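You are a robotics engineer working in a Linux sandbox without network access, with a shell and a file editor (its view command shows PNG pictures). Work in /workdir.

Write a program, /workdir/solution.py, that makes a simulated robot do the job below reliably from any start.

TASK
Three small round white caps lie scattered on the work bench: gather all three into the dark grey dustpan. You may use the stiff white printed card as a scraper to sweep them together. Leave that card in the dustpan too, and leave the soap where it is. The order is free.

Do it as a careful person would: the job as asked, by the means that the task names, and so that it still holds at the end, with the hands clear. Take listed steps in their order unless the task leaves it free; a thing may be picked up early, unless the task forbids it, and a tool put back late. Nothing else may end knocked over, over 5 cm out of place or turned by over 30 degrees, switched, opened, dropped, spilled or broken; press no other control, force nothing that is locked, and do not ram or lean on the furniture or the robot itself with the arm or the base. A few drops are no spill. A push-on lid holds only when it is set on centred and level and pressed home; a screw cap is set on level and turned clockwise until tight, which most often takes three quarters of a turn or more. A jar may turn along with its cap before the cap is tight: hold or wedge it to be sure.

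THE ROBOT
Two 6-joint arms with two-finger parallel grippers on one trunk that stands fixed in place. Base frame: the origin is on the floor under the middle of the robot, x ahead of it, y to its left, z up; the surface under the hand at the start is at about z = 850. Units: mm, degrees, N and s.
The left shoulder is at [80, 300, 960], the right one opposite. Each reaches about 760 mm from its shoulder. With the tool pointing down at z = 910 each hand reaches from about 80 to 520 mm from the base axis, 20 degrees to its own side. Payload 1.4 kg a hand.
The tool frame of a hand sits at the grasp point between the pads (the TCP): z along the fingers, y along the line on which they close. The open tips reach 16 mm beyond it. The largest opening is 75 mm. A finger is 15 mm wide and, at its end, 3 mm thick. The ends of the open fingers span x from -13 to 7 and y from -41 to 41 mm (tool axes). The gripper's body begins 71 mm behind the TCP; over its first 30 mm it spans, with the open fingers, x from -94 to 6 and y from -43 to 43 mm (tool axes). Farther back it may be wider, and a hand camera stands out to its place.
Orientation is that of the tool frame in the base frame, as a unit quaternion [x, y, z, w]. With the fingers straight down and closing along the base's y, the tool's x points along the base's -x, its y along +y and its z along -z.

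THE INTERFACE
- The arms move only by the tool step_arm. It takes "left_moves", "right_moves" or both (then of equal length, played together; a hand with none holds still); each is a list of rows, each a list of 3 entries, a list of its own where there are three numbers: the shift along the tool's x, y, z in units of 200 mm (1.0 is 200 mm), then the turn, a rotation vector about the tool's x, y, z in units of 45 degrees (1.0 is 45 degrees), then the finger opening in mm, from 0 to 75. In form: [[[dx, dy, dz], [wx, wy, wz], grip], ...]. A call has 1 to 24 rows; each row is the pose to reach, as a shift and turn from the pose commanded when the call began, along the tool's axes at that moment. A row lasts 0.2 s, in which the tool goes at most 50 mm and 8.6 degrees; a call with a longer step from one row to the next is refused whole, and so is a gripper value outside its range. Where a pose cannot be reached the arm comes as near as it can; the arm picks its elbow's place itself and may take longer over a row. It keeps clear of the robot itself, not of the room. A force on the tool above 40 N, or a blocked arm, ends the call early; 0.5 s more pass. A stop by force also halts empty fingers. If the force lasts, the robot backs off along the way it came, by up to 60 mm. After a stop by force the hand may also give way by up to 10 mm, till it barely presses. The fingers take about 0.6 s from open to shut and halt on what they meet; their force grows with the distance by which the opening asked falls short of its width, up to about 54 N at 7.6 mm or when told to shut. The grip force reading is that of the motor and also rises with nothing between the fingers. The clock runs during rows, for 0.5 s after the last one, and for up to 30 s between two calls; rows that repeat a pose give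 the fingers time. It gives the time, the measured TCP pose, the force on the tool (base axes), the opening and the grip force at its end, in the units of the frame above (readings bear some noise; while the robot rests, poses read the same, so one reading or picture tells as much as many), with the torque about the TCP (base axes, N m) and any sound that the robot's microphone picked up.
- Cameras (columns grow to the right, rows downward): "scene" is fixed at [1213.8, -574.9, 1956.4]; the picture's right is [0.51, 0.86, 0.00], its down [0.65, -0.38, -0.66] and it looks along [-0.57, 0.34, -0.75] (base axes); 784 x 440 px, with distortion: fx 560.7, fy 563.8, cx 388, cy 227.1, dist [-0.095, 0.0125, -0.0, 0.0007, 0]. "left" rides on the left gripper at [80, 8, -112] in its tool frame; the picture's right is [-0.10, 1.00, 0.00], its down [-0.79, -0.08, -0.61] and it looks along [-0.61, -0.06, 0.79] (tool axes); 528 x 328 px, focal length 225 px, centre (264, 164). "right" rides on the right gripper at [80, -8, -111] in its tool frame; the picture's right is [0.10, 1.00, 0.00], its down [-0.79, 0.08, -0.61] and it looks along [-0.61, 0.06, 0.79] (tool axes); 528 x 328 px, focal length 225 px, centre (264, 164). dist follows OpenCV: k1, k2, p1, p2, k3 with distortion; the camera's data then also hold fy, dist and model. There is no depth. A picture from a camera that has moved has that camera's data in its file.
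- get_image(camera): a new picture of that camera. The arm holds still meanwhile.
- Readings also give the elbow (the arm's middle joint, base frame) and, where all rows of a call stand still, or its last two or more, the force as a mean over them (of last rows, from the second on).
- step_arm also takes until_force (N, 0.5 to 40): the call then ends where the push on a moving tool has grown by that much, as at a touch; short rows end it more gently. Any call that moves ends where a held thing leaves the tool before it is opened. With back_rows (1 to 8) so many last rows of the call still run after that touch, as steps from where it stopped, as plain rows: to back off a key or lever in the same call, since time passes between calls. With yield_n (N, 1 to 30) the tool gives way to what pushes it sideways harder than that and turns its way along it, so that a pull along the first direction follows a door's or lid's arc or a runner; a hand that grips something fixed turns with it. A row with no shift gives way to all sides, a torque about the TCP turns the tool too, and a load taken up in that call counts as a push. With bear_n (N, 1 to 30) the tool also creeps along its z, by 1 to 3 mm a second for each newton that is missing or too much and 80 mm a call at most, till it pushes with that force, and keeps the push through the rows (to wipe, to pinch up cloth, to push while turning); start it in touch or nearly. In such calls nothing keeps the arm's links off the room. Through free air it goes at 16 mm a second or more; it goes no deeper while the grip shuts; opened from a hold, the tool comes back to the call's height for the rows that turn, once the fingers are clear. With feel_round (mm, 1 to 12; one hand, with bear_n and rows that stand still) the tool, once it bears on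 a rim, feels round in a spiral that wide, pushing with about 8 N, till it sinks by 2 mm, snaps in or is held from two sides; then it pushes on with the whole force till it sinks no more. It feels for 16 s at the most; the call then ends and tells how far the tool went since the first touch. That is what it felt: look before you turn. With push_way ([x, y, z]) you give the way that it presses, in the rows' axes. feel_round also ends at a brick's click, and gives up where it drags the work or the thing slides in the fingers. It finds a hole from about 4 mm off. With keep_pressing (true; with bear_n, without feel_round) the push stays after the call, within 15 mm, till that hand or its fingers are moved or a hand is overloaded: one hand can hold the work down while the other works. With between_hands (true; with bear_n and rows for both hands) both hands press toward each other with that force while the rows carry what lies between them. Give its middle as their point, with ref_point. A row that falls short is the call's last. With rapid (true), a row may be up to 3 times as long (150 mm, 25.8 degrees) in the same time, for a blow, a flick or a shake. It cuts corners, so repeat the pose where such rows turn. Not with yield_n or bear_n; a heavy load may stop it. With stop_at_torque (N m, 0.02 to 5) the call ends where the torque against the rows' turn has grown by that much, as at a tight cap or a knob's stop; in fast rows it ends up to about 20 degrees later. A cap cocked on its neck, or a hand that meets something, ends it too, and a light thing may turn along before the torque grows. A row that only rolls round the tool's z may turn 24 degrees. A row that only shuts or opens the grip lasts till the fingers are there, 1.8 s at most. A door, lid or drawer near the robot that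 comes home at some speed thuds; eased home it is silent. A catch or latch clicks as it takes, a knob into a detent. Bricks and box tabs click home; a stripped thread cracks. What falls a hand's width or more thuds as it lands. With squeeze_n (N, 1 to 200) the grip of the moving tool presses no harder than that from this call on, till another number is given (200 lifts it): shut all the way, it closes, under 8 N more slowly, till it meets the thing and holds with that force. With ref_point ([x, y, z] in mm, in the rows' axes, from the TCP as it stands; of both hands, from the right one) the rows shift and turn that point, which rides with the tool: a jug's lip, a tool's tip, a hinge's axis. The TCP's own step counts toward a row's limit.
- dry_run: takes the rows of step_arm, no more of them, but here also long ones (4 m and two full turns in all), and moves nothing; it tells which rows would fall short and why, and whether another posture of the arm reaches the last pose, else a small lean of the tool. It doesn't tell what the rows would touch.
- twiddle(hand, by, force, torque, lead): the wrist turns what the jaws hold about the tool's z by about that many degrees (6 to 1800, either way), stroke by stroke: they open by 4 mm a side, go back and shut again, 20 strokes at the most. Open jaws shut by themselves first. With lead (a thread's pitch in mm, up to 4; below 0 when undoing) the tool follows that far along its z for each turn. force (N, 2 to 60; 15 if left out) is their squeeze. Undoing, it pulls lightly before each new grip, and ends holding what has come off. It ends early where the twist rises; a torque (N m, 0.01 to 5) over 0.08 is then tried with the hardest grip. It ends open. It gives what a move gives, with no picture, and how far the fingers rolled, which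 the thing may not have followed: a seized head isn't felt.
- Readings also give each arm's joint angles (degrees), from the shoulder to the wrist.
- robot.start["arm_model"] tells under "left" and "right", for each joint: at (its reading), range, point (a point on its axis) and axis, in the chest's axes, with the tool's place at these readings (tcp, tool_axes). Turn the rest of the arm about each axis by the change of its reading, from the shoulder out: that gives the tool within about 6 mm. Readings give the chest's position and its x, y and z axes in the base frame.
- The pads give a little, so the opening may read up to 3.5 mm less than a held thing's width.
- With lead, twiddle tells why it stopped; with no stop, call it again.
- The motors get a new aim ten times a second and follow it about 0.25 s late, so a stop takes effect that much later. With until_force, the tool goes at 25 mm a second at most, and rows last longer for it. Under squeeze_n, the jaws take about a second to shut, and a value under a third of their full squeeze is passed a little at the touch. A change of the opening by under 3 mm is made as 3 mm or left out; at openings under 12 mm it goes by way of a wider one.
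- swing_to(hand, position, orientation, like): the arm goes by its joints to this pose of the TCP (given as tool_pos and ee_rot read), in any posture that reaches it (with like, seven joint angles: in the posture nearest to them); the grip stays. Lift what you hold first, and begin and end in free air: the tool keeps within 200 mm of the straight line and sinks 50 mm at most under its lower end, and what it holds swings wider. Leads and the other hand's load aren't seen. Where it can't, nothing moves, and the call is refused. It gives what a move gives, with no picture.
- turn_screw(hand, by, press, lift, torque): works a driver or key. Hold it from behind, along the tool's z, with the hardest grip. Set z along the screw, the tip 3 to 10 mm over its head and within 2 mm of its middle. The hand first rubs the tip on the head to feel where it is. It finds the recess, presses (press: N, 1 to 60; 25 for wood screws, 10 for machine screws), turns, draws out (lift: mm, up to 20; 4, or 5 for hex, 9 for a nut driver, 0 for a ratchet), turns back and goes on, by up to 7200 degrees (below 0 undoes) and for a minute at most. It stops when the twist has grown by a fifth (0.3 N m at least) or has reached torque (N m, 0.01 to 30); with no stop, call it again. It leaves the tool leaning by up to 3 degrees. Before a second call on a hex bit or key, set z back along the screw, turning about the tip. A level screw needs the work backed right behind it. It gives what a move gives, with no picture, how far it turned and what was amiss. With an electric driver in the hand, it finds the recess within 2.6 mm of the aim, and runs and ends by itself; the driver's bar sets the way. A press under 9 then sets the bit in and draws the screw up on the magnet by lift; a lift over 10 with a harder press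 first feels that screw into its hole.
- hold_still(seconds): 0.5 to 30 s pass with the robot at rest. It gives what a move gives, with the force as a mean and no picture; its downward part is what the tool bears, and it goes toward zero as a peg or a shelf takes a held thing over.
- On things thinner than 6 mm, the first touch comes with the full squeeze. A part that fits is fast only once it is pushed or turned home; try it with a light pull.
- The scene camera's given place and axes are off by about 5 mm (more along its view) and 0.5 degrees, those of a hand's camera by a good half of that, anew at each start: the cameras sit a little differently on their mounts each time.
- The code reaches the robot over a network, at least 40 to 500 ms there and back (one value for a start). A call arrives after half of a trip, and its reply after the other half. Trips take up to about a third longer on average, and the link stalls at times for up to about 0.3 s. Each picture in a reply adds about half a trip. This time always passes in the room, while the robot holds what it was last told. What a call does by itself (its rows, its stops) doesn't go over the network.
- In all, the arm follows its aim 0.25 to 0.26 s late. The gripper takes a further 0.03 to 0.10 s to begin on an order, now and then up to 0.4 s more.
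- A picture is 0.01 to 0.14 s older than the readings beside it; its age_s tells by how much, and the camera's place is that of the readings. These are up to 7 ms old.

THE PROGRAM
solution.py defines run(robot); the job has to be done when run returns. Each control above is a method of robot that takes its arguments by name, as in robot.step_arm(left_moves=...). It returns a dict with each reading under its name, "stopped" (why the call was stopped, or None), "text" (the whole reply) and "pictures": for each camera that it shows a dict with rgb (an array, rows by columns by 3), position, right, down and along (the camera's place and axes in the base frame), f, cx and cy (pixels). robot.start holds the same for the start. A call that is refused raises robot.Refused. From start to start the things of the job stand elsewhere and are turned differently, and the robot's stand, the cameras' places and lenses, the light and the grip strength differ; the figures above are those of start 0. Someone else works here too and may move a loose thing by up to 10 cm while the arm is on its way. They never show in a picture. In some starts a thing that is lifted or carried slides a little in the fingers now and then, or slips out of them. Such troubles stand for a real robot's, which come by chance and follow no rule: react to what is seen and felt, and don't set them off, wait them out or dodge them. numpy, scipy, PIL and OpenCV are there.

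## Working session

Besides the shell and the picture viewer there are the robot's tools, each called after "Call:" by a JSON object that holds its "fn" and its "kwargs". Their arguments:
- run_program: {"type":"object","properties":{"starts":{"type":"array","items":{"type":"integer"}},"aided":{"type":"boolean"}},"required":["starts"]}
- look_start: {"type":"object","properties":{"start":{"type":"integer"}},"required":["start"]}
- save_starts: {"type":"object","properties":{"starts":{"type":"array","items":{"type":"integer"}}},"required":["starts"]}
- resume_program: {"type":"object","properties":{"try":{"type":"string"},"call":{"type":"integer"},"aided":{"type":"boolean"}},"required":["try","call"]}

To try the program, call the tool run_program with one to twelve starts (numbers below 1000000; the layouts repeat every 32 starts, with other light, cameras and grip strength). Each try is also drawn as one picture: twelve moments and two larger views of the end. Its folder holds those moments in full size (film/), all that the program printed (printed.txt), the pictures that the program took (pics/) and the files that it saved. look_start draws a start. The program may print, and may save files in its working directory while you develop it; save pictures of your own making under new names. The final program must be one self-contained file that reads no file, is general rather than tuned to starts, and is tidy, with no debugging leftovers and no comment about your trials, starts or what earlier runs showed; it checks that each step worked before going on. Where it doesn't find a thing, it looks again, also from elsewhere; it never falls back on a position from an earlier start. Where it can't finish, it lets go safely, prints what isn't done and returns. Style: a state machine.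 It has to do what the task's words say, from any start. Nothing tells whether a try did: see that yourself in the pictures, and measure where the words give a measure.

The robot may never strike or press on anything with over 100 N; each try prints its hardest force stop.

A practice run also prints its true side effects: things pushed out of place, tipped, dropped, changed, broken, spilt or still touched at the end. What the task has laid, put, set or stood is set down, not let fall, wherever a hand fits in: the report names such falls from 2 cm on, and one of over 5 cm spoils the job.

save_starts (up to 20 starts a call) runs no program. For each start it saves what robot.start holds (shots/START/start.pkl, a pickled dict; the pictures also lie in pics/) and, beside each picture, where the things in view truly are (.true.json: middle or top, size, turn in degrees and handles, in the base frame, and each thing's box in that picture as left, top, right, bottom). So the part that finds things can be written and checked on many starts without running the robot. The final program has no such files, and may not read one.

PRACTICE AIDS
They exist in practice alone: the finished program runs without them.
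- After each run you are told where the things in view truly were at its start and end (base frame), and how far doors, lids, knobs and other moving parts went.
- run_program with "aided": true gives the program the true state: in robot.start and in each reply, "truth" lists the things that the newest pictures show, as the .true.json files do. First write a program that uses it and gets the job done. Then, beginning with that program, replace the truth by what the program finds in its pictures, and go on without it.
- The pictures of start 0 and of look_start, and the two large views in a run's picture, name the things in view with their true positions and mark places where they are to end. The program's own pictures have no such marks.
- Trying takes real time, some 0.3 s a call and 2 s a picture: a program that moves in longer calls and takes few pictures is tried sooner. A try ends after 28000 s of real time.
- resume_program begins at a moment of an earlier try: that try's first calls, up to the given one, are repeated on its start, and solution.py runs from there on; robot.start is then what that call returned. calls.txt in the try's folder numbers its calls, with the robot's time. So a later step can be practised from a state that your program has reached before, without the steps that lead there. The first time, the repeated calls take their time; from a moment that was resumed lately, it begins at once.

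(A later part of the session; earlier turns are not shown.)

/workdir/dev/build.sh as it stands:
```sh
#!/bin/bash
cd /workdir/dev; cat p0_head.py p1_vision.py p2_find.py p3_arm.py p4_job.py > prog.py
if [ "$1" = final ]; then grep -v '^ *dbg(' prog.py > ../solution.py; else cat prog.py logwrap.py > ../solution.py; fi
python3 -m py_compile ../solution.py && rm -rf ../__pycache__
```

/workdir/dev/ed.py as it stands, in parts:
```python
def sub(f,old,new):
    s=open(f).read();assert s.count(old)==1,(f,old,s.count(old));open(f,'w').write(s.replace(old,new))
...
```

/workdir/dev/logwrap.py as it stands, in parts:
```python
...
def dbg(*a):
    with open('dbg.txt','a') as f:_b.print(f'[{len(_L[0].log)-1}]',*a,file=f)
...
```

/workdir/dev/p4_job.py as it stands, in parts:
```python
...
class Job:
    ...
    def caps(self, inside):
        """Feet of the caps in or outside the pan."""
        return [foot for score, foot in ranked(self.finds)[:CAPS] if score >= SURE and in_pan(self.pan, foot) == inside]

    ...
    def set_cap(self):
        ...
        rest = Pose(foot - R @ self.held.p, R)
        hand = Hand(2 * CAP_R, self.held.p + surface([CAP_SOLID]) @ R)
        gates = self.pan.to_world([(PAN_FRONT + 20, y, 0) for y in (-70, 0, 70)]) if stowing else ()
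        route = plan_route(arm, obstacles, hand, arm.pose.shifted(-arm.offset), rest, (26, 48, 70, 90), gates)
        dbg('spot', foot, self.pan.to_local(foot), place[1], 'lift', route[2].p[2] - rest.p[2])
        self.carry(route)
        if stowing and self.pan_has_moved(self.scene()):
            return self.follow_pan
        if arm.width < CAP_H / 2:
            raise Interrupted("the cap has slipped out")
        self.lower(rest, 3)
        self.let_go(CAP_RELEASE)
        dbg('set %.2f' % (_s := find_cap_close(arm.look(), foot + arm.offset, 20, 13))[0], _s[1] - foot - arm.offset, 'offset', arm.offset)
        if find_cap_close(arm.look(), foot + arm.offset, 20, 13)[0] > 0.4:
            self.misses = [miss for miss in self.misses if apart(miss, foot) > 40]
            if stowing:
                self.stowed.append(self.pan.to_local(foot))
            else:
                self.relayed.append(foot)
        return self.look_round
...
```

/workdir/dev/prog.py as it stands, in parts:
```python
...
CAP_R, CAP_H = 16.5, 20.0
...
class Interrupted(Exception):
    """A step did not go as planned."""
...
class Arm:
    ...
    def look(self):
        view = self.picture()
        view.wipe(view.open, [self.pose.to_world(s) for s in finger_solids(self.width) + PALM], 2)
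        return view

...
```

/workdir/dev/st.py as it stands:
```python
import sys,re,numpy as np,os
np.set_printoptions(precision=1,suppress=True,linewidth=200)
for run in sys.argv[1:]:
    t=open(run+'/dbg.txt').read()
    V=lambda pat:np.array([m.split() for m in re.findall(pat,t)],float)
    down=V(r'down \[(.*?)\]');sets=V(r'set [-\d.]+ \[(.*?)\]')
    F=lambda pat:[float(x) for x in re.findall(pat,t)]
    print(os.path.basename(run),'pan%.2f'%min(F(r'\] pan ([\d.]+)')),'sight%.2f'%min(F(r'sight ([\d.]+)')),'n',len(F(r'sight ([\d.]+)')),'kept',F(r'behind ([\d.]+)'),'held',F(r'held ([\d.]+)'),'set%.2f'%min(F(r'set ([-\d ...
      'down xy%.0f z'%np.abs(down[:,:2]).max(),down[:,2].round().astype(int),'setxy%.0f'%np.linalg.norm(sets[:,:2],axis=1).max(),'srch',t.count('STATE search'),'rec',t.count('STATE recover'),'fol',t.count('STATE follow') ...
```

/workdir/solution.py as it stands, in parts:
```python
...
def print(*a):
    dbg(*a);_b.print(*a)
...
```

```bash
cd /workdir/dev; cat p1_vision.py p2_find.py
```

```text
# ---------------------------------------------------------------- seeing

class View:
    """A picture with its camera: projects points and measures how well outlines lie on its edges."""

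    def __init__(self, picture, shift=np.zeros(3), blur=0.7):
        self.picture, self.shift = picture, shift
        axes = nearest_rotation([picture[k] for k in ("right", "down", "along")]).T
        self.camera = Pose(picture["position"] + shift, axes)
        self.focal = np.array([picture["f"], picture.get("fy", picture["f"])])
        self.centre = np.array([picture["cx"], picture["cy"]]) - 0.5
        self.lens = picture.get("dist")
        self.colour = cv2.GaussianBlur(np.log(picture["rgb"][..., :3].astype(np.float32) + 15), (0, 0), blur)
        self.grey = self.colour.mean(2)
        self.gradient = np.dstack([cv2.Sobel(self.grey, -1, *d) for d in ((1, 0), (0, 1))]) / 8
        steep = np.linalg.norm(self.gradient, axis=2)
        self.noise = 0.006 + 1.5 * np.percentile(steep, 30)
        self.plain = (cv2.blur(steep, (3, 3)) < 2 * self.noise).astype(np.float32)
        self.open = np.zeros(self.grey.shape, np.float32)
        self.open[2:-2, 2:-2] = 1

    def blurred(self, blur):
        view = View(self.picture, self.shift, blur)
        view.open = self.open
        return view

    def shifted(self, by):
        view = View(self.picture, self.shift + by)
        view.open = self.open
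        return view

    def project(self, points):
        local = self.camera.to_local(points)
        xy = np.clip(local[..., :2] / np.maximum(local[..., 2:], 1e-3), -1.5, 1.5)
        if self.lens is not None:
            k1, k2, p1, p2, k3 = self.lens
            x, y = xy[..., 0], xy[..., 1]
            r = x * x + y * y
            gain = 1 + r * (k1 + r * (k2 + r * k3))
            xy = np.stack([x * gain + 2 * p1 * x * y + p2 * (r + 2 * x * x),
                           y * gain + p1 * (r + 2 * y * y) + 2 * p2 * x * y], -1)
        return xy * self.focal + self.centre

    @staticmethod
    def sample(image, pixels):
        flat = pixels.reshape(-1, 2).astype(np.float32)
        rows = np.resize(flat, (len(flat) // 256 + 1, 256, 2))
        values = cv2.remap(image, rows, None, cv2.INTER_LINEAR, borderMode=cv2.BORDER_CONSTANT)
        return values.reshape(-1, *image.shape[2:])[:len(flat)].reshape(pixels.shape[:-1] + image.shape[2:])

    def at(self, image, points):
        return self.sample(image, self.project(points))

    def wipe(self, image, solids, margin):
        """Sets an image to zero where the solids show, and `margin` pixels round them."""
        for solid in solids:
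            hull = cv2.convexHull(np.round(self.project(solid.reshape(-1, 3))).astype(np.int32))
            cv2.fillConvexPoly(image, hull, 0)
            cv2.polylines(image, [hull], True, 0, 2 * margin + 1)

    def normals(self, points, tangents):
        pixels = self.project(points)
        along = self.project(points + tangents) - pixels
        along /= np.linalg.norm(along, axis=-1, keepdims=True) + 1e-9
        return pixels, np.stack([along[..., 1], -along[..., 0]], -1)

    def agreement(self, points, tangents, signs):
        """How well (-1 to 1) each point of an outline lies on an edge, and whether it is in view."""
        pixels, normal = self.normals(points, tangents)
        gradient = self.sample(self.gradient, pixels)
        across, power = (gradient * normal).sum(-1), (gradient * gradient).sum(-1)
        agree = np.where(signs == 0, across ** 2, np.maximum(across * signs, 0) ** 2)
        return (agree - (power - across ** 2)) / (power + self.noise ** 2), self.sample(self.open, pixels)

    def match(self, points, tangents, signs, least=0.7):
        """Mean agreement of outlines; less where under `least` of one is in view."""
        agree, seen = self.agreement(points, tangents, signs)
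        return (agree * seen).sum(-1) / np.maximum(seen.sum(-1), least * len(signs))

    def refine(self, model, spread, reaches):
        """Parameters, within about `spread` of zero, at which model(parameters) lies best on the edges."""
        spread = np.array(spread, float)
        x = np.zeros(len(spread))
        for reach in reaches:
            points, tangents, signs = model(x)
            pixels, normal = self.normals(points, tangents)
            steps = np.arange(-reach, reach + 0.1, 0.25)
            line = pixels[:, None] + steps[:, None] * normal[:, None]
            seen = self.sample(self.open, line)
            across = (self.sample(self.gradient, line) * normal[:, None]).sum(-1) * seen
            strength = np.where(signs[:, None] == 0, np.abs(across), across * signs[:, None])
            strength = cv2.GaussianBlur(strength.astype(np.float32), (5, 1), 0)
            best = (strength * np.exp(-0.25 * (steps / reach) ** 2)).argmax(1)
            rows = np.arange(len(best))
            peak = np.maximum(strength[rows, best], 0)
            weight = peak / np.hypot(peak, 2 * self.noise) * (best > 0) * (best < len(steps) - 1)
            weight *= seen[:, len(steps) // 2] > 0.9
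            edge, scale = line[rows, best], 0.4 * reach

            def misfit(y):
                error = ((self.project(model(y)[0]) - edge) * normal).sum(1) / scale
                return np.r_[weight * error / (1 + error ** 2) ** 0.35, y / spread]

            x = least_squares(misfit, x, x_scale=spread, max_nfev=10).x
        return x

    def fit(self, edges, pose, spread, reaches, spacing=6.0, least=0.7):
        """Score and pose of an outline, refined within `spread` (mm along and degrees about the base axes)."""
        model = outline(edges, spacing)

        def moved(x):
            return Pose(pose.p + x[:3], turn(np.radians(x[3:])) @ pose.R)

        best = moved(self.refine(lambda x: placed(model, moved(x)), spread, reaches))
        return self.match(*placed(model, best), least), best


def peaks(score, spacing, count):
    """Indices of the highest separate peaks."""
    score = score.copy()
    for _ in range(count):
        index = np.unravel_index(score.argmax(), score.shape)
        if score[index] == -np.inf:
            return
        yield index
        score[tuple(slice(max(0, i - spacing), i + spacing + 1) for i in index)] = -np.inf


def ranked(fits):
    return sorted(fits, key=lambda fit: -fit[0])


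def best_of(fits):
    return max(fits, key=lambda fit: fit[0], default=(-1.0, None))


def bench_look(view):
    """Brightness of the bench top in a view, and the pixels that show it bare."""
    places = grid([540, 0, BENCH], (140, 450), 10).reshape(-1, 3)
    smooth = cv2.GaussianBlur(view.colour, (0, 0), 1.0)
    brightness = smooth.mean(2)
    tint = smooth - brightness[..., None]
    usable = places[view.at(view.plain * view.open, places) > 0.9]
    if len(usable) < 20:
        return np.median(brightness), 0 * view.open
    levels = view.at(brightness, usable)
    level = np.percentile(levels, 65, method="nearest")
    own_tint = np.median(view.at(tint, usable[np.abs(levels - level) < 0.15]), 0)
    alike = (np.linalg.norm(tint - own_tint, axis=2) < 0.045) & (brightness > level - 0.4) & (brightness < level + 0.16)
    return level, alike * view.plain * view.open


def cap_likeness(view, foot, count, up=UP):
    """How like a cap a place looks: by its outline, plain ground round it, and a top neither dark nor coloured."""
    round_it = foot + np.vstack([ring(34, 24, 8), ring(42, 24, 8)])
    round_it = round_it[view.at(view.open, round_it) > 0.9]
    if len(round_it) < 8:
        return -1.0
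    top = view.at(view.colour, foot + ring(9, 8, CAP_H)).mean(0) - np.median(view.at(view.colour, round_it), 0)
    plain = view.at(view.plain, round_it).mean()
    faults = 0.6 * (0.6 - plain), -top.mean() - 0.15, 1.5 * (np.linalg.norm(top - top.mean()) - 0.18)
    return view.match(*cap_outline(foot, view.camera.p, count, up)) - np.maximum(faults, 0).sum()


def find_caps(view, centre, half, count=8):
    """Scores and feet of what may be caps on the level of `centre`, best first."""
    feet = grid(centre, half, 2.5)
    score = np.array([view.match(*cap_outline(row, view.camera.p, 20)) for row in feet])
    found = ranked((cap_likeness(view, feet[index], 20), feet[index]) for index in peaks(score, 9, 3 * count))
    return [find for i, find in enumerate(found) if all(apart(find[1], foot) > 27 for _, foot in found[:i])][:count]


def fit_cap(view, foot):
    """Score and foot of a cap near `foot` in a close view, where its size tells its distance."""
    def axis(x):
        return turn(np.radians([x[3], x[4], 0])) @ UP

    def model(x):
        return cap_outline(foot + x[:3], view.camera.p, 64, axis(x))

    x = view.refine(model, (8, 8, 8, 2, 2), (4, 2.5, 1.5, 1.5))
    return cap_likeness(view, foot + x[:3], 64, axis(x)), foot + x[:3]


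def find_cap_close(view, foot, half, depth):
    """Score and foot of the best cap within `half` sideways and `depth` in height of `foot`."""
    soft = view.blurred(1.3)
    guesses = [found for level in range(-(depth // 7), depth // 7 + 1)
               for found in find_caps(soft, foot + 7 * level * UP, half, 1)]
    score, found = best_of(fit_cap(view, guess) for _, guess in ranked(guesses)[:3])
    return score, at_height(view, found, np.clip(found[2], foot[2] - depth, foot[2] + depth))


def at_height(view, foot, z):
    """Where a cap that shows at `foot` stands if its foot is at height z."""
    ray = foot + CAP_H * UP - view.camera.p
    return foot + ray / ray[2] * (z - foot[2])


def find_patches(view, centre, half, size, contrast, limit, count):
    """Level poses of rectangles of half-size `size` that differ by `contrast` from all their rims and pass `limit`."""
    step, rim = 4.0, 14.0
    places = grid(centre, half, step)
    grey, seen = view.at(view.grey, places), view.at(view.open, places)
    local = grid([0, 0, 0], np.hypot(*size) + rim + 8, step)

    def mean(part):
        kernel = (part / part.sum()).astype(np.float32)
        share = cv2.filter2D(seen, -1, kernel, borderType=cv2.BORDER_CONSTANT)
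        return cv2.filter2D(grey * seen, -1, kernel, borderType=cv2.BORDER_CONSTANT) / (share + 1e-3), share

    yaws, scores = np.arange(0, 180, 5), []
    for yaw in yaws:
        x, y, _ = np.moveaxis(local @ yawed(yaw), -1, 0)
        inner, share = mean((np.abs(x) < size[0] - 2) & (np.abs(y) < size[1] - 2))
        steps = []
        for a, b, la, lb in ((x, y, *size), (-x, y, *size), (y, x, *size[::-1]), (-y, x, *size[::-1])):
            outer, part = mean((a > la + 2) & (a < la + rim) & (np.abs(b) < lb))
            steps.append(np.where(part > 0.3, np.tanh((inner - outer) / contrast), 0.3))
        score = np.mean(steps, 0) + 0.5 * np.min(steps, 0) + np.minimum((inner - limit) / contrast, 0)
        scores.append(np.where(share > 0.35, score, -np.inf))
    scores = np.array(scores)
    return [Pose(places[i, j], yawed(yaws[scores[:, i, j].argmax()])) for i, j in peaks(scores.max(0), 6, count)]


LEVEL = (30, 30, 0.3, 0.05, 0.05, 10)


def best_poses(view, edges, poses, spacing, count):
    """(score, pose) of those poses, `spacing` apart in the list, at which an outline lies best on the edges."""
    model = outline(edges, 10)
    points, tangents, _ = zip(*(placed(model, pose) for pose in poses))
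    score = view.match(np.array(points), np.array(tangents), model[2], 0.6)
    return [(score[index], poses[index[0]]) for index in peaks(score, spacing, count)]


def find_card(view, centre, half):
    """Score and pose of the card on the level of `centre`: a patch brighter than the bench."""
    soft, guesses = view.blurred(1.2), []
    for patch in find_patches(view, centre, half, CARD_HALF, 0.12, bench_look(view)[0] + 0.08, 4):
        poses = [patch @ Pose(shift, yawed(skew))
                 for skew in range(-24, 25, 6) for shift in grid(0, 16, 4).reshape(-1, 3)]
        guesses += best_poses(soft, CARD_EDGES, poses, 0, 1)
    return best_of(view.fit(CARD_EDGES, guess, LEVEL, (3, 2, 1.5)) for _, guess in guesses)


def soap_shows(view, card):
    """Whether something stands where the soap box would be under the card."""
    shown = view.open.copy()
    view.wipe(shown, [card.to_world(CARD_SOLID)], 2)
    points = card.to_world(surface([SOAP_SOLID * (0.85, 0.7, 0.9)], 5))
    points = points[view.at(shown, points) > 0.9]
    return len(points) < 10 or view.at(bench_look(view)[1], points).mean() < 0.3


def pan_likeness(view, pose):
    """How like the dustpan a pose looks: by its outline, and by a grey floor behind the lip and bench before it."""
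    def brightness(x):
        points = pose.to_world(grid([x, 0, 0], (12, 100), 6).reshape(-1, 3))
        points = points[view.at(view.open, points) > 0.9]
        return np.median(view.at(view.grey, points)) if len(points) > 20 else np.nan

    step = np.nan_to_num(brightness(PAN_FRONT + 25) - brightness(PAN_LIP - 25))
    return view.match(*placed(outline(PAN_EDGES, 10), pose), 0.6) + np.clip(step, -0.15, 0.15)


def find_pan(view, centre, half):
    """Score and pose of the dustpan. Its dark lip may run on into other dark things, so it is slid along each find."""
    size = np.array([(PAN_FRONT - PAN_LIP) / 2, PAN_SIDE])
    soft, guesses = view.blurred(1.5), []
    for lip in find_patches(view, centre, half, size, -0.5, bench_look(view)[0] - 0.7, 6):
        for yaw in (0, 180):
            poses = [lip @ Pose([0, slide, 0], yawed(yaw + skew)) @ Pose([shift - (PAN_FRONT + PAN_LIP) / 2, 0, 0])
                     for slide in range(-120, 121, 8) for skew in (-3, 0, 3) for shift in (-6, 0, 6)]
            guesses += best_poses(soft, PAN_EDGES, poses, 27, 2)
    fits = [view.fit(PAN_EDGES, guess, LEVEL, (3, 2, 1.5), 10)[1] for _, guess in ranked(guesses)[:6]]
    return best_of((pan_likeness(view, pose), pose) for pose in fits if pose.p[0] > WORK_MIDDLE[0] - WORK_HALF[0])


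def share_kept(edges, pose, before, now):
    """Share of an outline that still shows where it did in an earlier view of that camera; NaN where it is hidden."""
    model = placed(outline(edges, 5), pose)
    (agreed, was_seen), (agrees, is_seen) = before.agreement(*model), now.agreement(*model)
    usable = (agreed > 0.5) & (was_seen * is_seen > 0.9)
    return np.mean(agrees[usable] > 0.3) if usable.sum() > 0.2 * len(usable) else np.nan


def soap_edges(eye):
    """Edges of the soap box under the card, in the card's frame, that show from `eye`."""
    x, y = SOAP_HALF
    feet = np.array([(-x, -y, -SOAP_H), (x, -y, -SOAP_H), (x, y, -SOAP_H), (-x, y, -SOAP_H)])
    shown = [np.cross(feet[(i + 1) % 4] - feet[i], eye - feet[i])[2] < 0 for i in range(4)]
    edges = []
    for i, foot in enumerate(feet):
        if shown[i]:
            edges.append((foot, feet[(i + 1) % 4], -1))
        if shown[i] != shown[i - 1]:
            reach = np.min((CARD_HALF - SOAP_HALF) / np.maximum(np.abs(eye - foot)[:2], 1e-6))
            top = SOAP_H - 4 - 1.5 * reach * max(eye[2], 0)
            if top > 12:
                edges.append((foot, foot + top * UP, 1 if shown[i] else -1))
    return edges


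def find_card_close(view, card, half):
    """Score and pose of the card on the soap box within `half` of `card`, in a hand's view."""
    card_model = outline(CARD_EDGES, 4)
    soap_model = outline(soap_edges(card.to_local(view.camera.p)), 4)

    def model(pose, slip=np.zeros(3)):
        parts = placed(card_model, pose), placed(soap_model, pose @ Pose([slip[0], slip[1], 0], yawed(slip[2])))
        return [np.concatenate(both) for both in zip(*parts)]

    steps = np.arange(-half, half + 0.1, 4.0)
    shifts = np.stack(np.meshgrid(steps, steps, steps[np.abs(steps) <= 20], indexing="ij"), -1)
    points, tangents, signs = (part[::3] for part in model(card))
    soft = view.blurred(2.5)
    score = np.array([soft.match(points + plane[..., None, :], tangents, signs) for plane in shifts])
    fits = []
    for index in peaks(score, 2, 4):
        def moved(x):
            return Pose(card.p + shifts[index] + x[:3], turn(np.radians(x[3:6])) @ card.R)

        x = view.refine(lambda x: model(moved(x), x[6:]), (8, 8, 8, 3, 3, 3, 1, 1, 1), (8, 5, 3, 1.5, 1.5))
        fits.append((view.match(*model(moved(x), x[6:])), moved(x)))
    return best_of(fits)
```

```bash
cd /workdir/dev; python3 st.py ../runs/023* 2>&1 | tail -40; ls ../runs/023_start106; cat ../runs/023_start106/dbg.txt | tail -60
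```

```text
023_start100 pan0.95 sight0.66 n 16 kept [0.09] held [0.99] set0.65 w 0.0 down xy1 z [-2  0 -3  0 -3] setxy2 srch 2 rec 0 fol 0
023_start101 pan1.00 sight0.60 n 15 kept [0.41] held [0.98] set0.64 w 0.0 down xy2 z [-1 -1 -4  1 -3] setxy2 srch 0 rec 0 fol 0
023_start102 pan0.97 sight0.57 n 19 kept [0.14] held [0.98] set0.66 w 0.0 down xy3 z [ 3 -3  2 -2  1 -3] setxy8 srch 1 rec 0 fol 0
023_start103 pan1.07 sight0.67 n 20 kept [0.09] held [0.97] set0.65 w 0.0 down xy2 z [ 1  0  0 -1  0 -2] setxy5 srch 0 rec 0 fol 0
023_start104 pan1.00 sight0.71 n 19 kept [0.23] held [0.96] set0.68 w 0.0 down xy1 z [-2  3  1 -3  1 -2] setxy9 srch 1 rec 0 fol 0
023_start105 pan1.02 sight0.60 n 16 kept [0.01] held [0.99] set0.68 w 0.0 down xy2 z [ 0 -2 -2  0 -3] setxy6 srch 0 rec 0 fol 0
023_start106 pan0.91 sight0.55 n 17 kept [0.32] held [0.96] set0.35 w 0.0 down xy3 z [ 1 -3 -2  1  6] setxy12 srch 1 rec 0 fol 0
023_start107 pan1.04 sight0.64 n 16 kept [0.44] held [0.94] set0.68 w 0.0 down xy2 z [-1 -2  2  6 -1] setxy6 srch 0 rec 0 fol 0
023_start108 pan1.08 sight0.61 n 20 kept [0.16] held [0.97] set0.72 w 0.0 down xy1 z [ 1  1  2  2  1 -2] setxy4 srch 0 rec 0 fol 0
023_start109 pan1.01 sight0.59 n 20 kept [0.16] held [0.97] set0.70 w 0.0 down xy2 z [ 0 -2  1 -2  1 -2] setxy4 srch 1 rec 0 fol 0
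023_start110 pan1.09 sight0.66 n 15 kept [0.47] held [0.87] set0.61 w 0.0 down xy4 z [ 3  2 -2  2  0] setxy4 srch 0 rec 0 fol 0
023_start98 pan0.99 sight0.64 n 18 kept [0.44] held [0.98] set0.68 w 0.0 down xy1 z [-3  3  0 -2  0  0] setxy7 srch 0 rec 0 fol 0
calls.txt
dbg.txt
film
film.png
log.pkl
pics
printed.txt
solution.py
[51] caps [(0.8, [455.0, -338.0]), (0.77, [428.0, 80.0]), (0.75, [555.0, 110.0]), (0.5, [515.0, -420.0]), (0.44, [545.0, -425.0])]
[51] STATE decide
[51] STATE take_cap
[51] plan right [ 7.3 46.  27. ] [  1.5 -30.9  20. ]
[54] sight 0.85 [434.3 104.3 858.3] err [-13.5   1.3  86.9]
[56] sight 0.91 [432.3 103.7 856.9] err [ 0.9 -0.4 39.3]
[58] sight 0.55 [429.9  99.7 857.8] err [ 4.4 -1.6 -2.9]
[60] sight 0.63 [430.6  99.4 858. ] err [ 0.4 -1.2  0. ]
[62] width 31.7 rest [-1.2 -1.5 -2.5]
[62] STATE set_cap
[63] spot [ 407.2 -363.8  853.8] [12. 68.  4.] 9.593697096455694 lift 48.0
[68] down [ 0.3 -0.5 -2.5] width 31.7
[71] set 0.87 [ 5.9 -0.7 -3.4] offset [ 3.3 19.7  7.8]
[72] STATE look_round
[75] pan 0.93 [ 473.2 -383.6  849.9] 83.26564730371761
[75] card again 0.82 [ 525.7 -369.3  852.1] 82.09274188640734
[75] caps [(0.82, [402.0, -348.0]), (0.79, [452.0, -338.0]), (0.72, [555.0, 110.0]), (0.49, [515.0, -420.0]), (0.48, [545.0, -422.0]), (0.41, [275.0, -158.0]), (0.4, [238.0, -125.0])]
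[75] STATE decide
[75] STATE take_cap
[75] plan left [80.1 39.6 46. ] [ 8.2 24.  27. ]
[78] sight 0.74 [564.5 132.5 840.7] err [-11.1  17.2 115.4]
[78] STATE look_round
[81] pan 0.92 [ 473.3 -383.6  849.9] 83.27460757266772
[81] card again 0.86 [ 525.6 -370.   852.1] 82.01170744871656
[81] caps [(0.81, [402.0, -348.0]), (0.8, [452.0, -338.0]), (0.73, [555.0, 110.0]), (0.49, [515.0, -420.0]), (0.43, [545.0, -422.0]), (0.39, [245.0, -132.0]), (0.33, [658.0, -52.0])]
[81] STATE decide
[81] STATE take_cap
[81] plan left [80.1 39.6 46. ] [ 8.2 24.  27. ]
[84] sight 0.76 [562.4 130.7 841.3] err [ 3.8  0.1 97.3]
[86] sight 0.81 [563.1 128.4 843.5] err [ 1.6 -0.7 42.2]
[88] sight 0.86 [563.1 126.8 845.4] err [-2.1 -1.7  2.2]
[90] width 32.3 rest [-0.9 -1.9  0.5]
[90] STATE set_cap
[90] spot [406.   6. 850.] [379.  112.4   0.3] -40.354921574108396 lift 26.0
[94] down [ 0.9 -0.9  0.9] width 32.3
[97] set 0.73 [ 0.1  4.5 -2. ] offset [11.7 18.1 -6.5]
[98] STATE look_round
[101] pan 0.91 [ 473.2 -383.6  849.9] 83.2307702761139
[101] card again 0.86 [ 525.6 -370.2  852.1] 82.05417110580575
[101] caps [(0.8, [452.0, -338.0]), (0.79, [402.0, -348.0]), (0.5, [515.0, -420.0]), (0.45, [545.0, -425.0]), (0.41, [418.0, 10.0]), (0.37, [662.0, -58.0])]
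[101] STATE decide
[101] STATE take_cap
[101] plan right [12.4 40.9 20. ] [  6.6 -39.   20. ]
[104] sight 0.63 [420.   38.7 849.8] err [-5.7  6.1 99.1]
[106] sight 0.72 [417.   37.6 849.6] err [ 7.4  1.4 41.2]
[108] sight 0.78 [414.4  34.8 853.2] err [-0.1 -0.2  2.8]
[110] width 31.7 rest [ 0.7 -1.2  1.9]
[110] STATE set_cap
[111] spot [ 453.7 -403.4  853.9] [-22.  17.   4.] -84.72035754128231 lift 48.0
[116] down [ 1.3 -3.2  6.5] width 31.7
[119] set 0.35 [ 2.3 12.2  2.9] offset [ 0.5 28.5 -0.2]
[120] STATE look_round
[123] pan 0.94 [ 473.2 -383.6  849.9] 83.24358018696508
[123] card again 0.81 [ 525.7 -369.1  852.1] 82.08794561523962
[123] caps [(0.78, [402.0, -348.0]), (0.51, [455.0, -338.0]), (0.5, [515.0, -420.0]), (0.5, [445.0, -375.0]), (0.43, [545.0, -422.0]), (0.4, [262.0, -145.0]), (0.32, [268.0, -218.0]), (0.31, [662.0, -55.0])]
[123] STATE decide
[123] STATE search
[126] caps [(0.63, [472.0, -362.0]), (0.38, [522.0, -445.0]), (0.35, [468.0, -395.0]), (0.35, [432.0, -432.0]), (0.32, [565.0, -350.0]), (0.31, [530.0, -350.0])]
[126] STATE decide
[127] Done: the three caps and the card lie in the dustpan.
```

```bash
cd /workdir/dev; cat st.py; cat t19.py; cat common.py; cat logwrap.py; cat hands.py
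```

```text
import sys,re,numpy as np,os
np.set_printoptions(precision=1,suppress=True,linewidth=200)
for run in sys.argv[1:]:
    t=open(run+'/dbg.txt').read()
    V=lambda pat:np.array([m.split() for m in re.findall(pat,t)],float)
    down=V(r'down \[(.*?)\]');sets=V(r'set [-\d.]+ \[(.*?)\]')
    F=lambda pat:[float(x) for x in re.findall(pat,t)]
    print(os.path.basename(run),'pan%.2f'%min(F(r'\] pan ([\d.]+)')),'sight%.2f'%min(F(r'sight ([\d.]+)')),'n',len(F(r'sight ([\d.]+)')),'kept',F(r'behind ([\d.]+)'),'held',F(r'held ([\d.]+)'),'set%.2f'%min(F(r'set ([-\d.]+)')),'w',min(F(r'\] width ([\d.]+)')),
      'down xy%.0f z'%np.abs(down[:,:2]).max(),down[:,2].round().astype(int),'setxy%.0f'%np.linalg.norm(sets[:,:2],axis=1).max(),'srch',t.count('STATE search'),'rec',t.count('STATE recover'),'fol',t.count('STATE follow'))
import sys,re,glob,numpy as np,ast
np.set_printoptions(precision=1,suppress=True,linewidth=200)
E=[];false=[];hand=[]
for run in sorted(glob.glob('../runs/01[348]_*')+glob.glob('../runs/02[1-9]_*')):
    try:L=open(run+'/dbg.txt').read().split('\n')
    except: continue
    caps=[];seen=None;spot=None;k=0;prev=None;state=None
    for l in L:
        m=re.search(r'STATE (\w+)',l)
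        if m: state=m[1]
        m=re.search(r'\] caps (\[.*\])',l)
        if m:
            c=ast.literal_eval(m[1])
            if state=='look_round':
                caps=c
                if len(c)>3:false.append(c[3][0])
                if spot is not None:
                    d=[np.array(p)-spot[0] for s,p in c];i=np.argmin([np.linalg.norm(x) for x in d])
                    if np.linalg.norm(d[i])<35:
                        e=d[i];off=spot[1]-e
                        E.append((k,*e,spot[2],*((spot[1]-prev-e)*-1 if prev is not None else (np.nan,np.nan))))
                        prev=off
                    k+=1;spot=None
            else: hand.append([s for s,p in c][:4])
        m=re.search(r'sight [\d.]+ \[(.*?)\]',l)
        if m: seen=np.array(m[1].split(),float)[:2]
        m=re.search(r'spot \[(.*?)\] \[(.*?)\] ([-\d.]+)',l)
        if m and float(m[2].split()[2])>2:
            f=min((np.array(p) for s,p in caps),key=lambda p:np.linalg.norm(p-seen))
            spot=(np.array(m[1].split(),float)[:2],seen-f,float(m[3]))
E=np.array(E)
for k in range(3):
    e=E[E[:,0]==k];print(k,len(e),'mean',e[:,1:3].mean(0),'sd',e[:,1:3].std(0),'pct',np.percentile(np.hypot(e[:,1],e[:,2]),[50,90,100]),'| with last offset',np.nanpercentile(np.hypot(e[:,4],e[:,5]),[50,90,100]) if k else '')
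print(E[np.hypot(E[:,1],E[:,2])>14])
print('4th best scene score',np.percentile(false,[50,90,99,100]));print(hand)
import pickle,json,glob,time,os,sys
from mont import mont
import numpy as np,cv2
np.set_printoptions(precision=1,suppress=True,linewidth=170)
def pics(run,cam=None):
    L=pickle.load(open(run+'/log.pkl','rb'));last=None
    for i,(n,k,d) in enumerate(L):
        if 'time_s' in d:last=d
        for c,p in d.get('pictures',{}).items():
            if cam is None or c in cam: yield i,c,p,last,{o['name']:o for o in d.get('truth',[])}
def draw(im,v,P,col=(255,0,0),k=1):
    for u in v.project(P).reshape(-1,2): cv2.circle(im,(int((u[0]+.5)*k*16-8),int((u[1]+.5)*k*16-8)),12,col,-1,cv2.LINE_AA,4)
    return im


import pickle as _pk, builtins as _b
np.set_printoptions(precision=1,suppress=True,linewidth=170)
_L=[None]
def dbg(*a):
    with open('dbg.txt','a') as f:_b.print(f'[{len(_L[0].log)-1}]',*a,file=f)
def print(*a):
    dbg(*a);_b.print(*a)
class _Log:
    def __init__(s,r):
        s._r=r;s.start=r.start;s.Refused=r.Refused;s.log=[('start',{},r.start)]
    def __getattr__(s,n):
        def f(**k):
            d=getattr(s._r,n)(**k);s.log.append((n,k,d));return d
        return f
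_run=run
def run(robot):
    r=_L[0]=_Log(robot)
    try: _run(r)
    finally: _pk.dump(r.log,open('log.pkl','wb'))
# hand views of logged runs, as the program makes them
from prog import *
from common import *
class Fake:
    Refused=KeyError
    def __init__(s,start):s.start=start
    def get_image(s,camera):return s.d
def hands(run):
    L=pickle.load(open(run+'/log.pkl','rb'));r=Fake(L[0][2]);arms={s:Arm(r,s) for s in('left','right')};done=set()
    for i,(n,k,d) in enumerate(L):
        if 'time_s' in d:
            for a in arms.values():a.read(d)
        if n=='get_image' and k['camera']!='scene':
            a=arms[k['camera']];r.d=d
            if a.side not in done:a.calibrate();done.add(a.side);continue
            yield i,a,a.look,{o['name']:o for o in d.get('truth',[])}
def crop(v,foot,k=4,r=55,fits=()):
    u=v.project(foot+10*UP);im=cv2.resize(v.picture['rgb'][...,:3],None,fx=k,fy=k,interpolation=cv2.INTER_CUBIC)
    for f,c in zip(fits,[(255,0,0),(0,255,0),(0,100,255)]):draw(im,v,cap_outline(f,v.camera.p,64)[0],c,k)
    im=cv2.copyMakeBorder(im,r*k,r*k,r*k,r*k,0);x,y=(u*k).astype(int)
    return im[max(y,0):max(y,0)+2*r*k,max(x,0):max(x,0)+2*r*k].copy()
```

View /workdir/runs/023_start106/film.png

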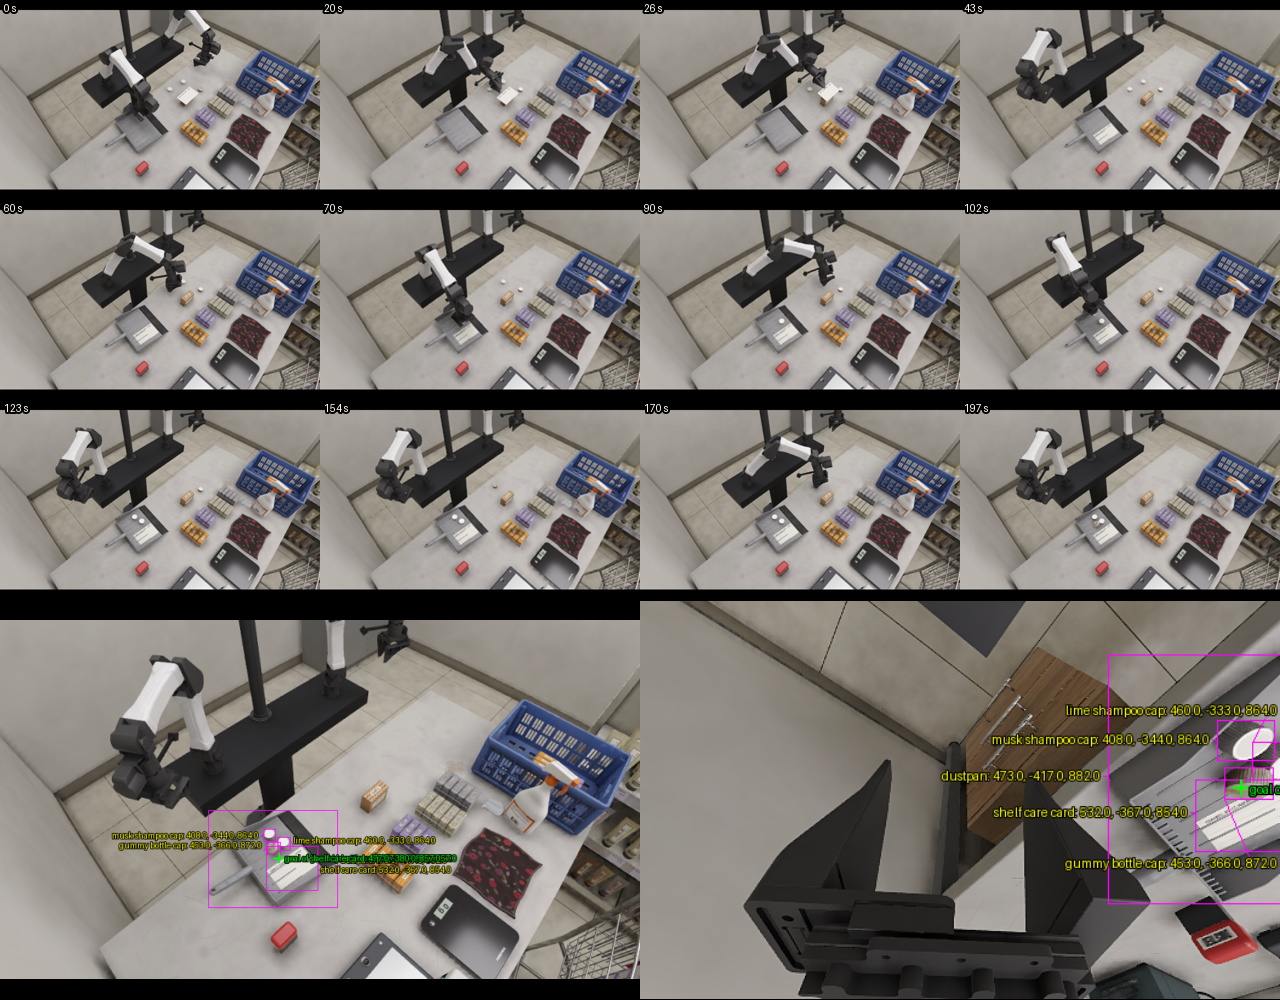

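```bash
cd /workdir/dev; python3 t19.py | head -60; ls ../runs/023_start106/pics | tail -12; grep -E "spot|down|set |offset|pan " ../runs/023_start102/dbg.txt ../runs/023_start107/dbg.txt
```

```text
0 63 mean [-3.2  3.3] sd [4.7 6.5] pct [ 7.  15.3 23.1] | with last offset 
1 63 mean [-0.9  3.1] sd [3.9 6.3] pct [ 5.8 11.4 20.7] | with last offset [ 4.7 11.8 26.5]
2 60 mean [-0.7  4.3] sd [7.  9.9] pct [10.3 19.2 31.9] | with last offset [  8.4  16.2 306.1]
[[   0.    -6.    18.9   -1.7    nan    nan]
 [   1.     2.5   20.5  -79.1   12.    -0.4]
 [   2.   -16.2    8.    -2.5   -6.9   -5.8]
 [   0.   -13.9   11.8    9.6    nan    nan]
 [   1.    -7.5   15.9   95.4    1.8    6.1]
 [   2.   -22.8   22.3    7.2  -14.6   -3.5]
 [   1.     1.6   16.    -2.     1.1    4.7]
 [   0.    -7.5   14.2  -12.4    nan    nan]
 [   1.    -9.9   14.2  -11.6    0.9   -2.3]
 [   2.   -14.1   -9.7   84.3    4.    -5.8]
 [   0.   -10.9    9.2    5.3    nan    nan]
 [   1.    -3.1   16.2  -71.     4.1    7.6]
 [   2.    -9.1   16.5  -80.9    4.     9.5]
 [   0.   -20.2   11.2    6.7    nan    nan]
 [   2.    15.8  -16.2    5.    25.5  -20.9]
 [   2.    -4.4   15.   -25.7   -6.    12. ]
 [   0.    -9.6   12.3   -3.     nan    nan]
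 [   2.    -9.3   11.7  -38.4    0.7    2.2]
 [   2.     2.3   18.9  -68.3    5.1   14.9]
 [   2.    -1.6   20.1  -99.6   13.7    8.9]
 [   0.    -8.1   13.9   -1.6    nan    nan]
 [   2.     1.8   22.8 -103.4   12.2    9.7]
 [   2.    -6.5   21.3  -42.1   -3.6   11.3]
 [   0.    -5.    14.8   -7.5    nan    nan]
 [   1.    -5.2   15.8    9.6    3.4    1. ]
 [   2.    -8.7   28.4  -84.7    2.7    7.2]]
4th best scene score [0.4 0.5 0.6 0.6]
[[0.67, 0.55, 0.43, 0.31], [0.8, 0.78, 0.75, 0.31], [], [0.62, 0.34, 0.32, 0.3], [0.3], [0.38], [0.37, 0.34, 0.32, 0.31], [0.74, 0.62, 0.53, 0.31], [0.82, 0.8, 0.78, 0.32], [], [0.76, 0.32, 0.3], [0.3, 0.3], [0.3], [0.52, 0.41, 0.34, 0.31], [0.81, 0.73, 0.31], [0.86, 0.63, 0.55, 0.36], [0.9, 0.8, 0.75, 0.37], [], [0.74], [0.38], [0.73, 0.36], [0.34, 0.32], [0.78, 0.75, 0.52, 0.32], [0.4, 0.33], [0.71, 0.45, 0.42, 0.41], [0.75, 0.43, 0.33, 0.31], [0.33, 0.32], [0.86, 0.41, 0.36, 0.33], [0.73, 0.36, 0.34], [0.75, 0.49, 0.33, 0.33], [0.81, 0.66, 0.36], [0.74, 0.33, 0.3], [0.34], [0.66, 0.34, 0.33, 0.31], [0.81, 0.43, 0.39, 0.33], [0.64, 0.39], [0.66, 0.31], [0.82, 0.75, 0.53, 0.4], [0.62, 0.39, 0.37, 0.36], [0.68, 0.49, 0.38, 0.37], [0.79, 0.39, 0.32, 0.31], [0.87, 0.85, 0.35, 0.33], [0.69, 0.34], [0.39, 0.34, 0.32, 0.31], [0.75, 0.39, 0.35, 0.32], [0.71, 0.44, 0.4, 0.4], [0.77, 0.39, 0.33, 0.3], [0.65, 0.42, 0.33, 0.31], [0.65, 0.38, 0.35, 0.33], [0.65, 0.42, 0.37, 0.34], [0.68, 0.32, 0.31, 0.3], [0.57, 0.39, 0.37, 0.36], [0.73, 0.37, 0.32, 0.31], [0.58, 0.38, 0.36, 0.35], [0.35, 0.33, 0.33, 0.31], [0.33], [0.34], [0.61, 0.37, 0.33], [0.58, 0.41, 0.39, 0.36], [0.69, 0.52, 0.41, 0.4], [0.6, 0.37], [0.66, 0.39, 0.36, 0.36], [0.69, 0.45, 0.42, 0.4], [0.58, 0.46, 0.39, 0.35], [0.59, 0.32], [0.91, 0.32, 0.31], [0.64, 0.53, 0.53, 0.35], [0.64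, 0.56, 0.4, 0.33], [0.68, 0.38, 0.32], [0.66, 0.4, 0.4, 0.37], [0.75, 0.32, 0.31], [0.63, 0.38, 0.35, 0.35], [0.67, 0.43, 0.35]]
133_scene.json
133_scene.png
136_scene.json
136_scene.png
141_right.json
141_right.png
142_right.json
142_right.png
146_scene.json
146_scene.png
149_right.json
149_right.png
../runs/023_start102/dbg.txt:[7] pan 1.00 [ 507.7 -324.3  850.1] 78.58579808827956
../runs/023_start102/dbg.txt:[24] down [3.3 0.2 2.9] width 0.0
../runs/023_start102/dbg.txt:[29] pan 1.00 [ 507.7 -324.4  850. ] 78.56141061049179
../runs/023_start102/dbg.txt:[39] spot [ 496.8 -292.6  854. ] [29. 17.  4.] 0.9610277998924182 lift 26.0
../runs/023_start102/dbg.txt:[44] down [-1.  0. -3.] width 31.9
../runs/023_start102/dbg.txt:[47] set 0.66 [ 1.  -4.  -1.7] offset [12.2 -7.2  5.3]
../runs/023_start102/dbg.txt:[51] pan 1.00 [ 507.7 -326.3  850. ] 78.60414933267371
../runs/023_start102/dbg.txt:[57] pan 1.00 [ 507.7 -326.3  850. ] 78.62567538413467
../runs/023_start102/dbg.txt:[66] spot [460.   6. 850.] [316.4 112.3  -0. ] -36.338861903468214 lift 26.0
../runs/023_start102/dbg.txt:[70] down [ 1.4 -0.9  1.6] width 31.5
../runs/023_start102/dbg.txt:[73] set 0.77 [ 2.7 -2.6  1.9] offset [ 10.4 -16.7  -1.4]
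../runs/023_start102/dbg.txt:[77] pan 0.99 [ 507.7 -326.3  850. ] 78.64034653406652
../runs/023_start102/dbg.txt:[87] spot [ 430.  -281.1  854. ] [29. 85.  4.] 2.907043831715405 lift 48.0
../runs/023_start102/dbg.txt:[92] down [ 0.3 -0.  -2.5] width 31.9
../runs/023_start102/dbg.txt:[95] set 0.79 [ 2.8 -6.3 -0.3] offset [ 9.6 -6.   2. ]
../runs/023_start102/dbg.txt:[99] pan 0.97 [ 509.4 -330.4  850.1] 79.41926424732398
../runs/023_start102/dbg.txt:[111] spot [460.   6. 850.] [321.6 110.3  -0.1] -36.338861903468214 lift 26.0
../runs/023_start102/dbg.txt:[115] down [-0.   0.7  1. ] width 31.5
../runs/023_start102/dbg.txt:[118] set 0.69 [ 0.4 -0.6  1. ] offset [ 13.4 -17.9  -0.8]
../runs/023_start102/dbg.txt:[122] pan 0.98 [ 509.4 -330.3  850.1] 79.41563641990145
../runs/023_start102/dbg.txt:[132] spot [ 472.  -345.7  854.1] [-22.  34.   4.] 63.65095029539545 lift 48.0
../runs/023_start102/dbg.txt:[137] down [ 0.8 -0.1 -3.2] width 31.5
../runs/023_start102/dbg.txt:[140] set 0.86 [ 3.5 -6.7 -1.8] offset [14.2 -3.6 -0.3]
../runs/023_start102/dbg.txt:[144] pan 0.99 [ 513.1 -332.2  850. ] 79.53896870998443
../runs/023_start107/dbg.txt:[7] pan 1.05 [ 508.9 -320.1  849.9] 90.29730848819521
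../runs/023_start107/dbg.txt:[24] down [ 1.3  0.2 -0.7] width 0.0
../runs/023_start107/dbg.txt:[29] pan 1.04 [ 512.2 -320.2  850. ] 90.69633486983899
../runs/023_start107/dbg.txt:[39] spot [ 494.9 -291.4  854. ] [29. 17.  4.] 1.1238967051461126 lift 26.0
../runs/023_start107/dbg.txt:[44] down [-0.6  0.3 -2.3] width 31.6
../runs/023_start107/dbg.txt:[47] set 0.72 [-0.2 -6.4 -5.5] offset [-0.5  1.2 -4.2]
../runs/023_start107/dbg.txt:[51] pan 1.05 [ 509.9 -325.9  849.9] 90.48997326870331
../runs/023_start107/dbg.txt:[63] spot [ 424.6 -297.6  853.9] [29. 85.  4.] 0.36221601617246074 lift 26.0
../runs/023_start107/dbg.txt:[68] down [ 2.5 -0.5  1.9] width 31.6
../runs/023_start107/dbg.txt:[71] set 0.85 [-1.  -2.  -4.5] offset [ 0.8  0.6 -1.2]
../runs/023_start107/dbg.txt:[75] pan 1.06 [ 509.8 -325.9  849.9] 90.48249044484523
../runs/023_start107/dbg.txt:[84] spot [424.   6. 850.] [332.6  83.    0.2] -38.921684117620764 lift 26.0
../runs/023_start107/dbg.txt:[88] down [ 2.1 -2.   5.9] width 31.6
../runs/023_start107/dbg.txt:[91] set 0.68 [-2.3 -1.  -0.4] offset [-3.2  6.3 -7.7]
../runs/023_start107/dbg.txt:[95] pan 1.05 [ 509.8 -325.9  849.9] 90.51087686420864
../runs/023_start107/dbg.txt:[105] spot [ 459.  -348.3  853.9] [-22.  51.   4.] -76.9154114506963 lift 48.0
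../runs/023_start107/dbg.txt:[110] down [ 1.2  0.2 -1.3] width 31.6
../runs/023_start107/dbg.txt:[113] set 0.89 [ 0.2  2.3 -0.2] offset [ 0.6  3.2 -3.4]
../runs/023_start107/dbg.txt:[117] pan 1.05 [ 506.1 -327.6  849.9] 90.63802530241357
```

```bash
cd /workdir/dev; cp ../solution.py attic/dev_v3.py; cat ed.py; sed -i 's|E.append((k,\*e,spot\[2\],|(np.hypot(*e)>15) and print(run,k,e);E.append((k,*e,spot[2],|' t19.py; python3 t19.py | grep runs
python3 - <<'E'
from ed import *
import inspect
print(inspect.signature(sub))
E
```

```text
def sub(f,old,new):
    s=open(f).read();assert s.count(old)==1,(f,old,s.count(old));open(f,'w').write(s.replace(old,new))
def between(f,a,b,new):
    s=open(f).read();i=s.index(a);j=s.index(b,i);open(f,'w').write(s[:i]+new+s[j:])
../runs/013_start100000 0 [-6.  18.9]
../runs/013_start100000 1 [ 2.5 20.5]
../runs/013_start100006 2 [-16.2   8. ]
../runs/013_start21 0 [-13.9  11.8]
../runs/013_start21 1 [-7.5 15.9]
../runs/013_start21 2 [-22.8  22.3]
../runs/013_start29 1 [ 1.6 16. ]
../runs/014_start100010 0 [-7.5 14.2]
../runs/014_start100010 1 [-9.9 14.2]
../runs/014_start100018 2 [-14.1  -9.7]
../runs/014_start100020 1 [-3.1 16.2]
../runs/014_start100022 2 [-9.1 16.5]
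../runs/018_start53 0 [-20.2  11.2]
../runs/018_start53 2 [ 15.8 -16.2]
../runs/018_start59 2 [-4.4 15. ]
../runs/018_start64 0 [-9.6 12.3]
../runs/021_start84 2 [ 2.3 18.9]
../runs/022_start64 2 [-1.6 20.1]
../runs/022_start96 0 [-8.1 13.9]
../runs/022_start96 2 [ 1.8 22.8]
../runs/022_start99 2 [-6.5 21.3]
../runs/023_start106 0 [-5.  14.8]
../runs/023_start106 1 [-5.2 15.8]
../runs/023_start106 2 [-8.7 28.4]
(f, old, new)
```

```bash
cd /workdir/dev; python3 - <<'E'
from ed import *
sub('p4_job.py','''        if arm.width < CAP_H / 2:
            raise Interrupted("the cap has slipped out")
''','''        if arm.width < CAP_H / 2:
            raise Interrupted("the cap has slipped out")
        dbg('hover', stowing and self.robot.log.append(('hover', {}, dict(view=arm.look(), pose=arm.pose, held=self.held, foot=foot, offset=arm.offset, feet=self.caps(True), card=self.card, pan=self.pan))))
''')
sub('logwrap.py','''    finally: _pk.dump(r.log,open('log.pkl','wb'))''','''    finally:
        def plain(x):
            if isinstance(x,Pose):return (x.p,x.R)
            if isinstance(x,View):return (x.picture,x.shift,x.open)
            return x
        _pk.dump([(n,k,{a:plain(b) for a,b in d.items()}) for n,k,d in r.log],open('log.pkl','wb'))''')
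E
./build.sh
```

```text
(no output)
```

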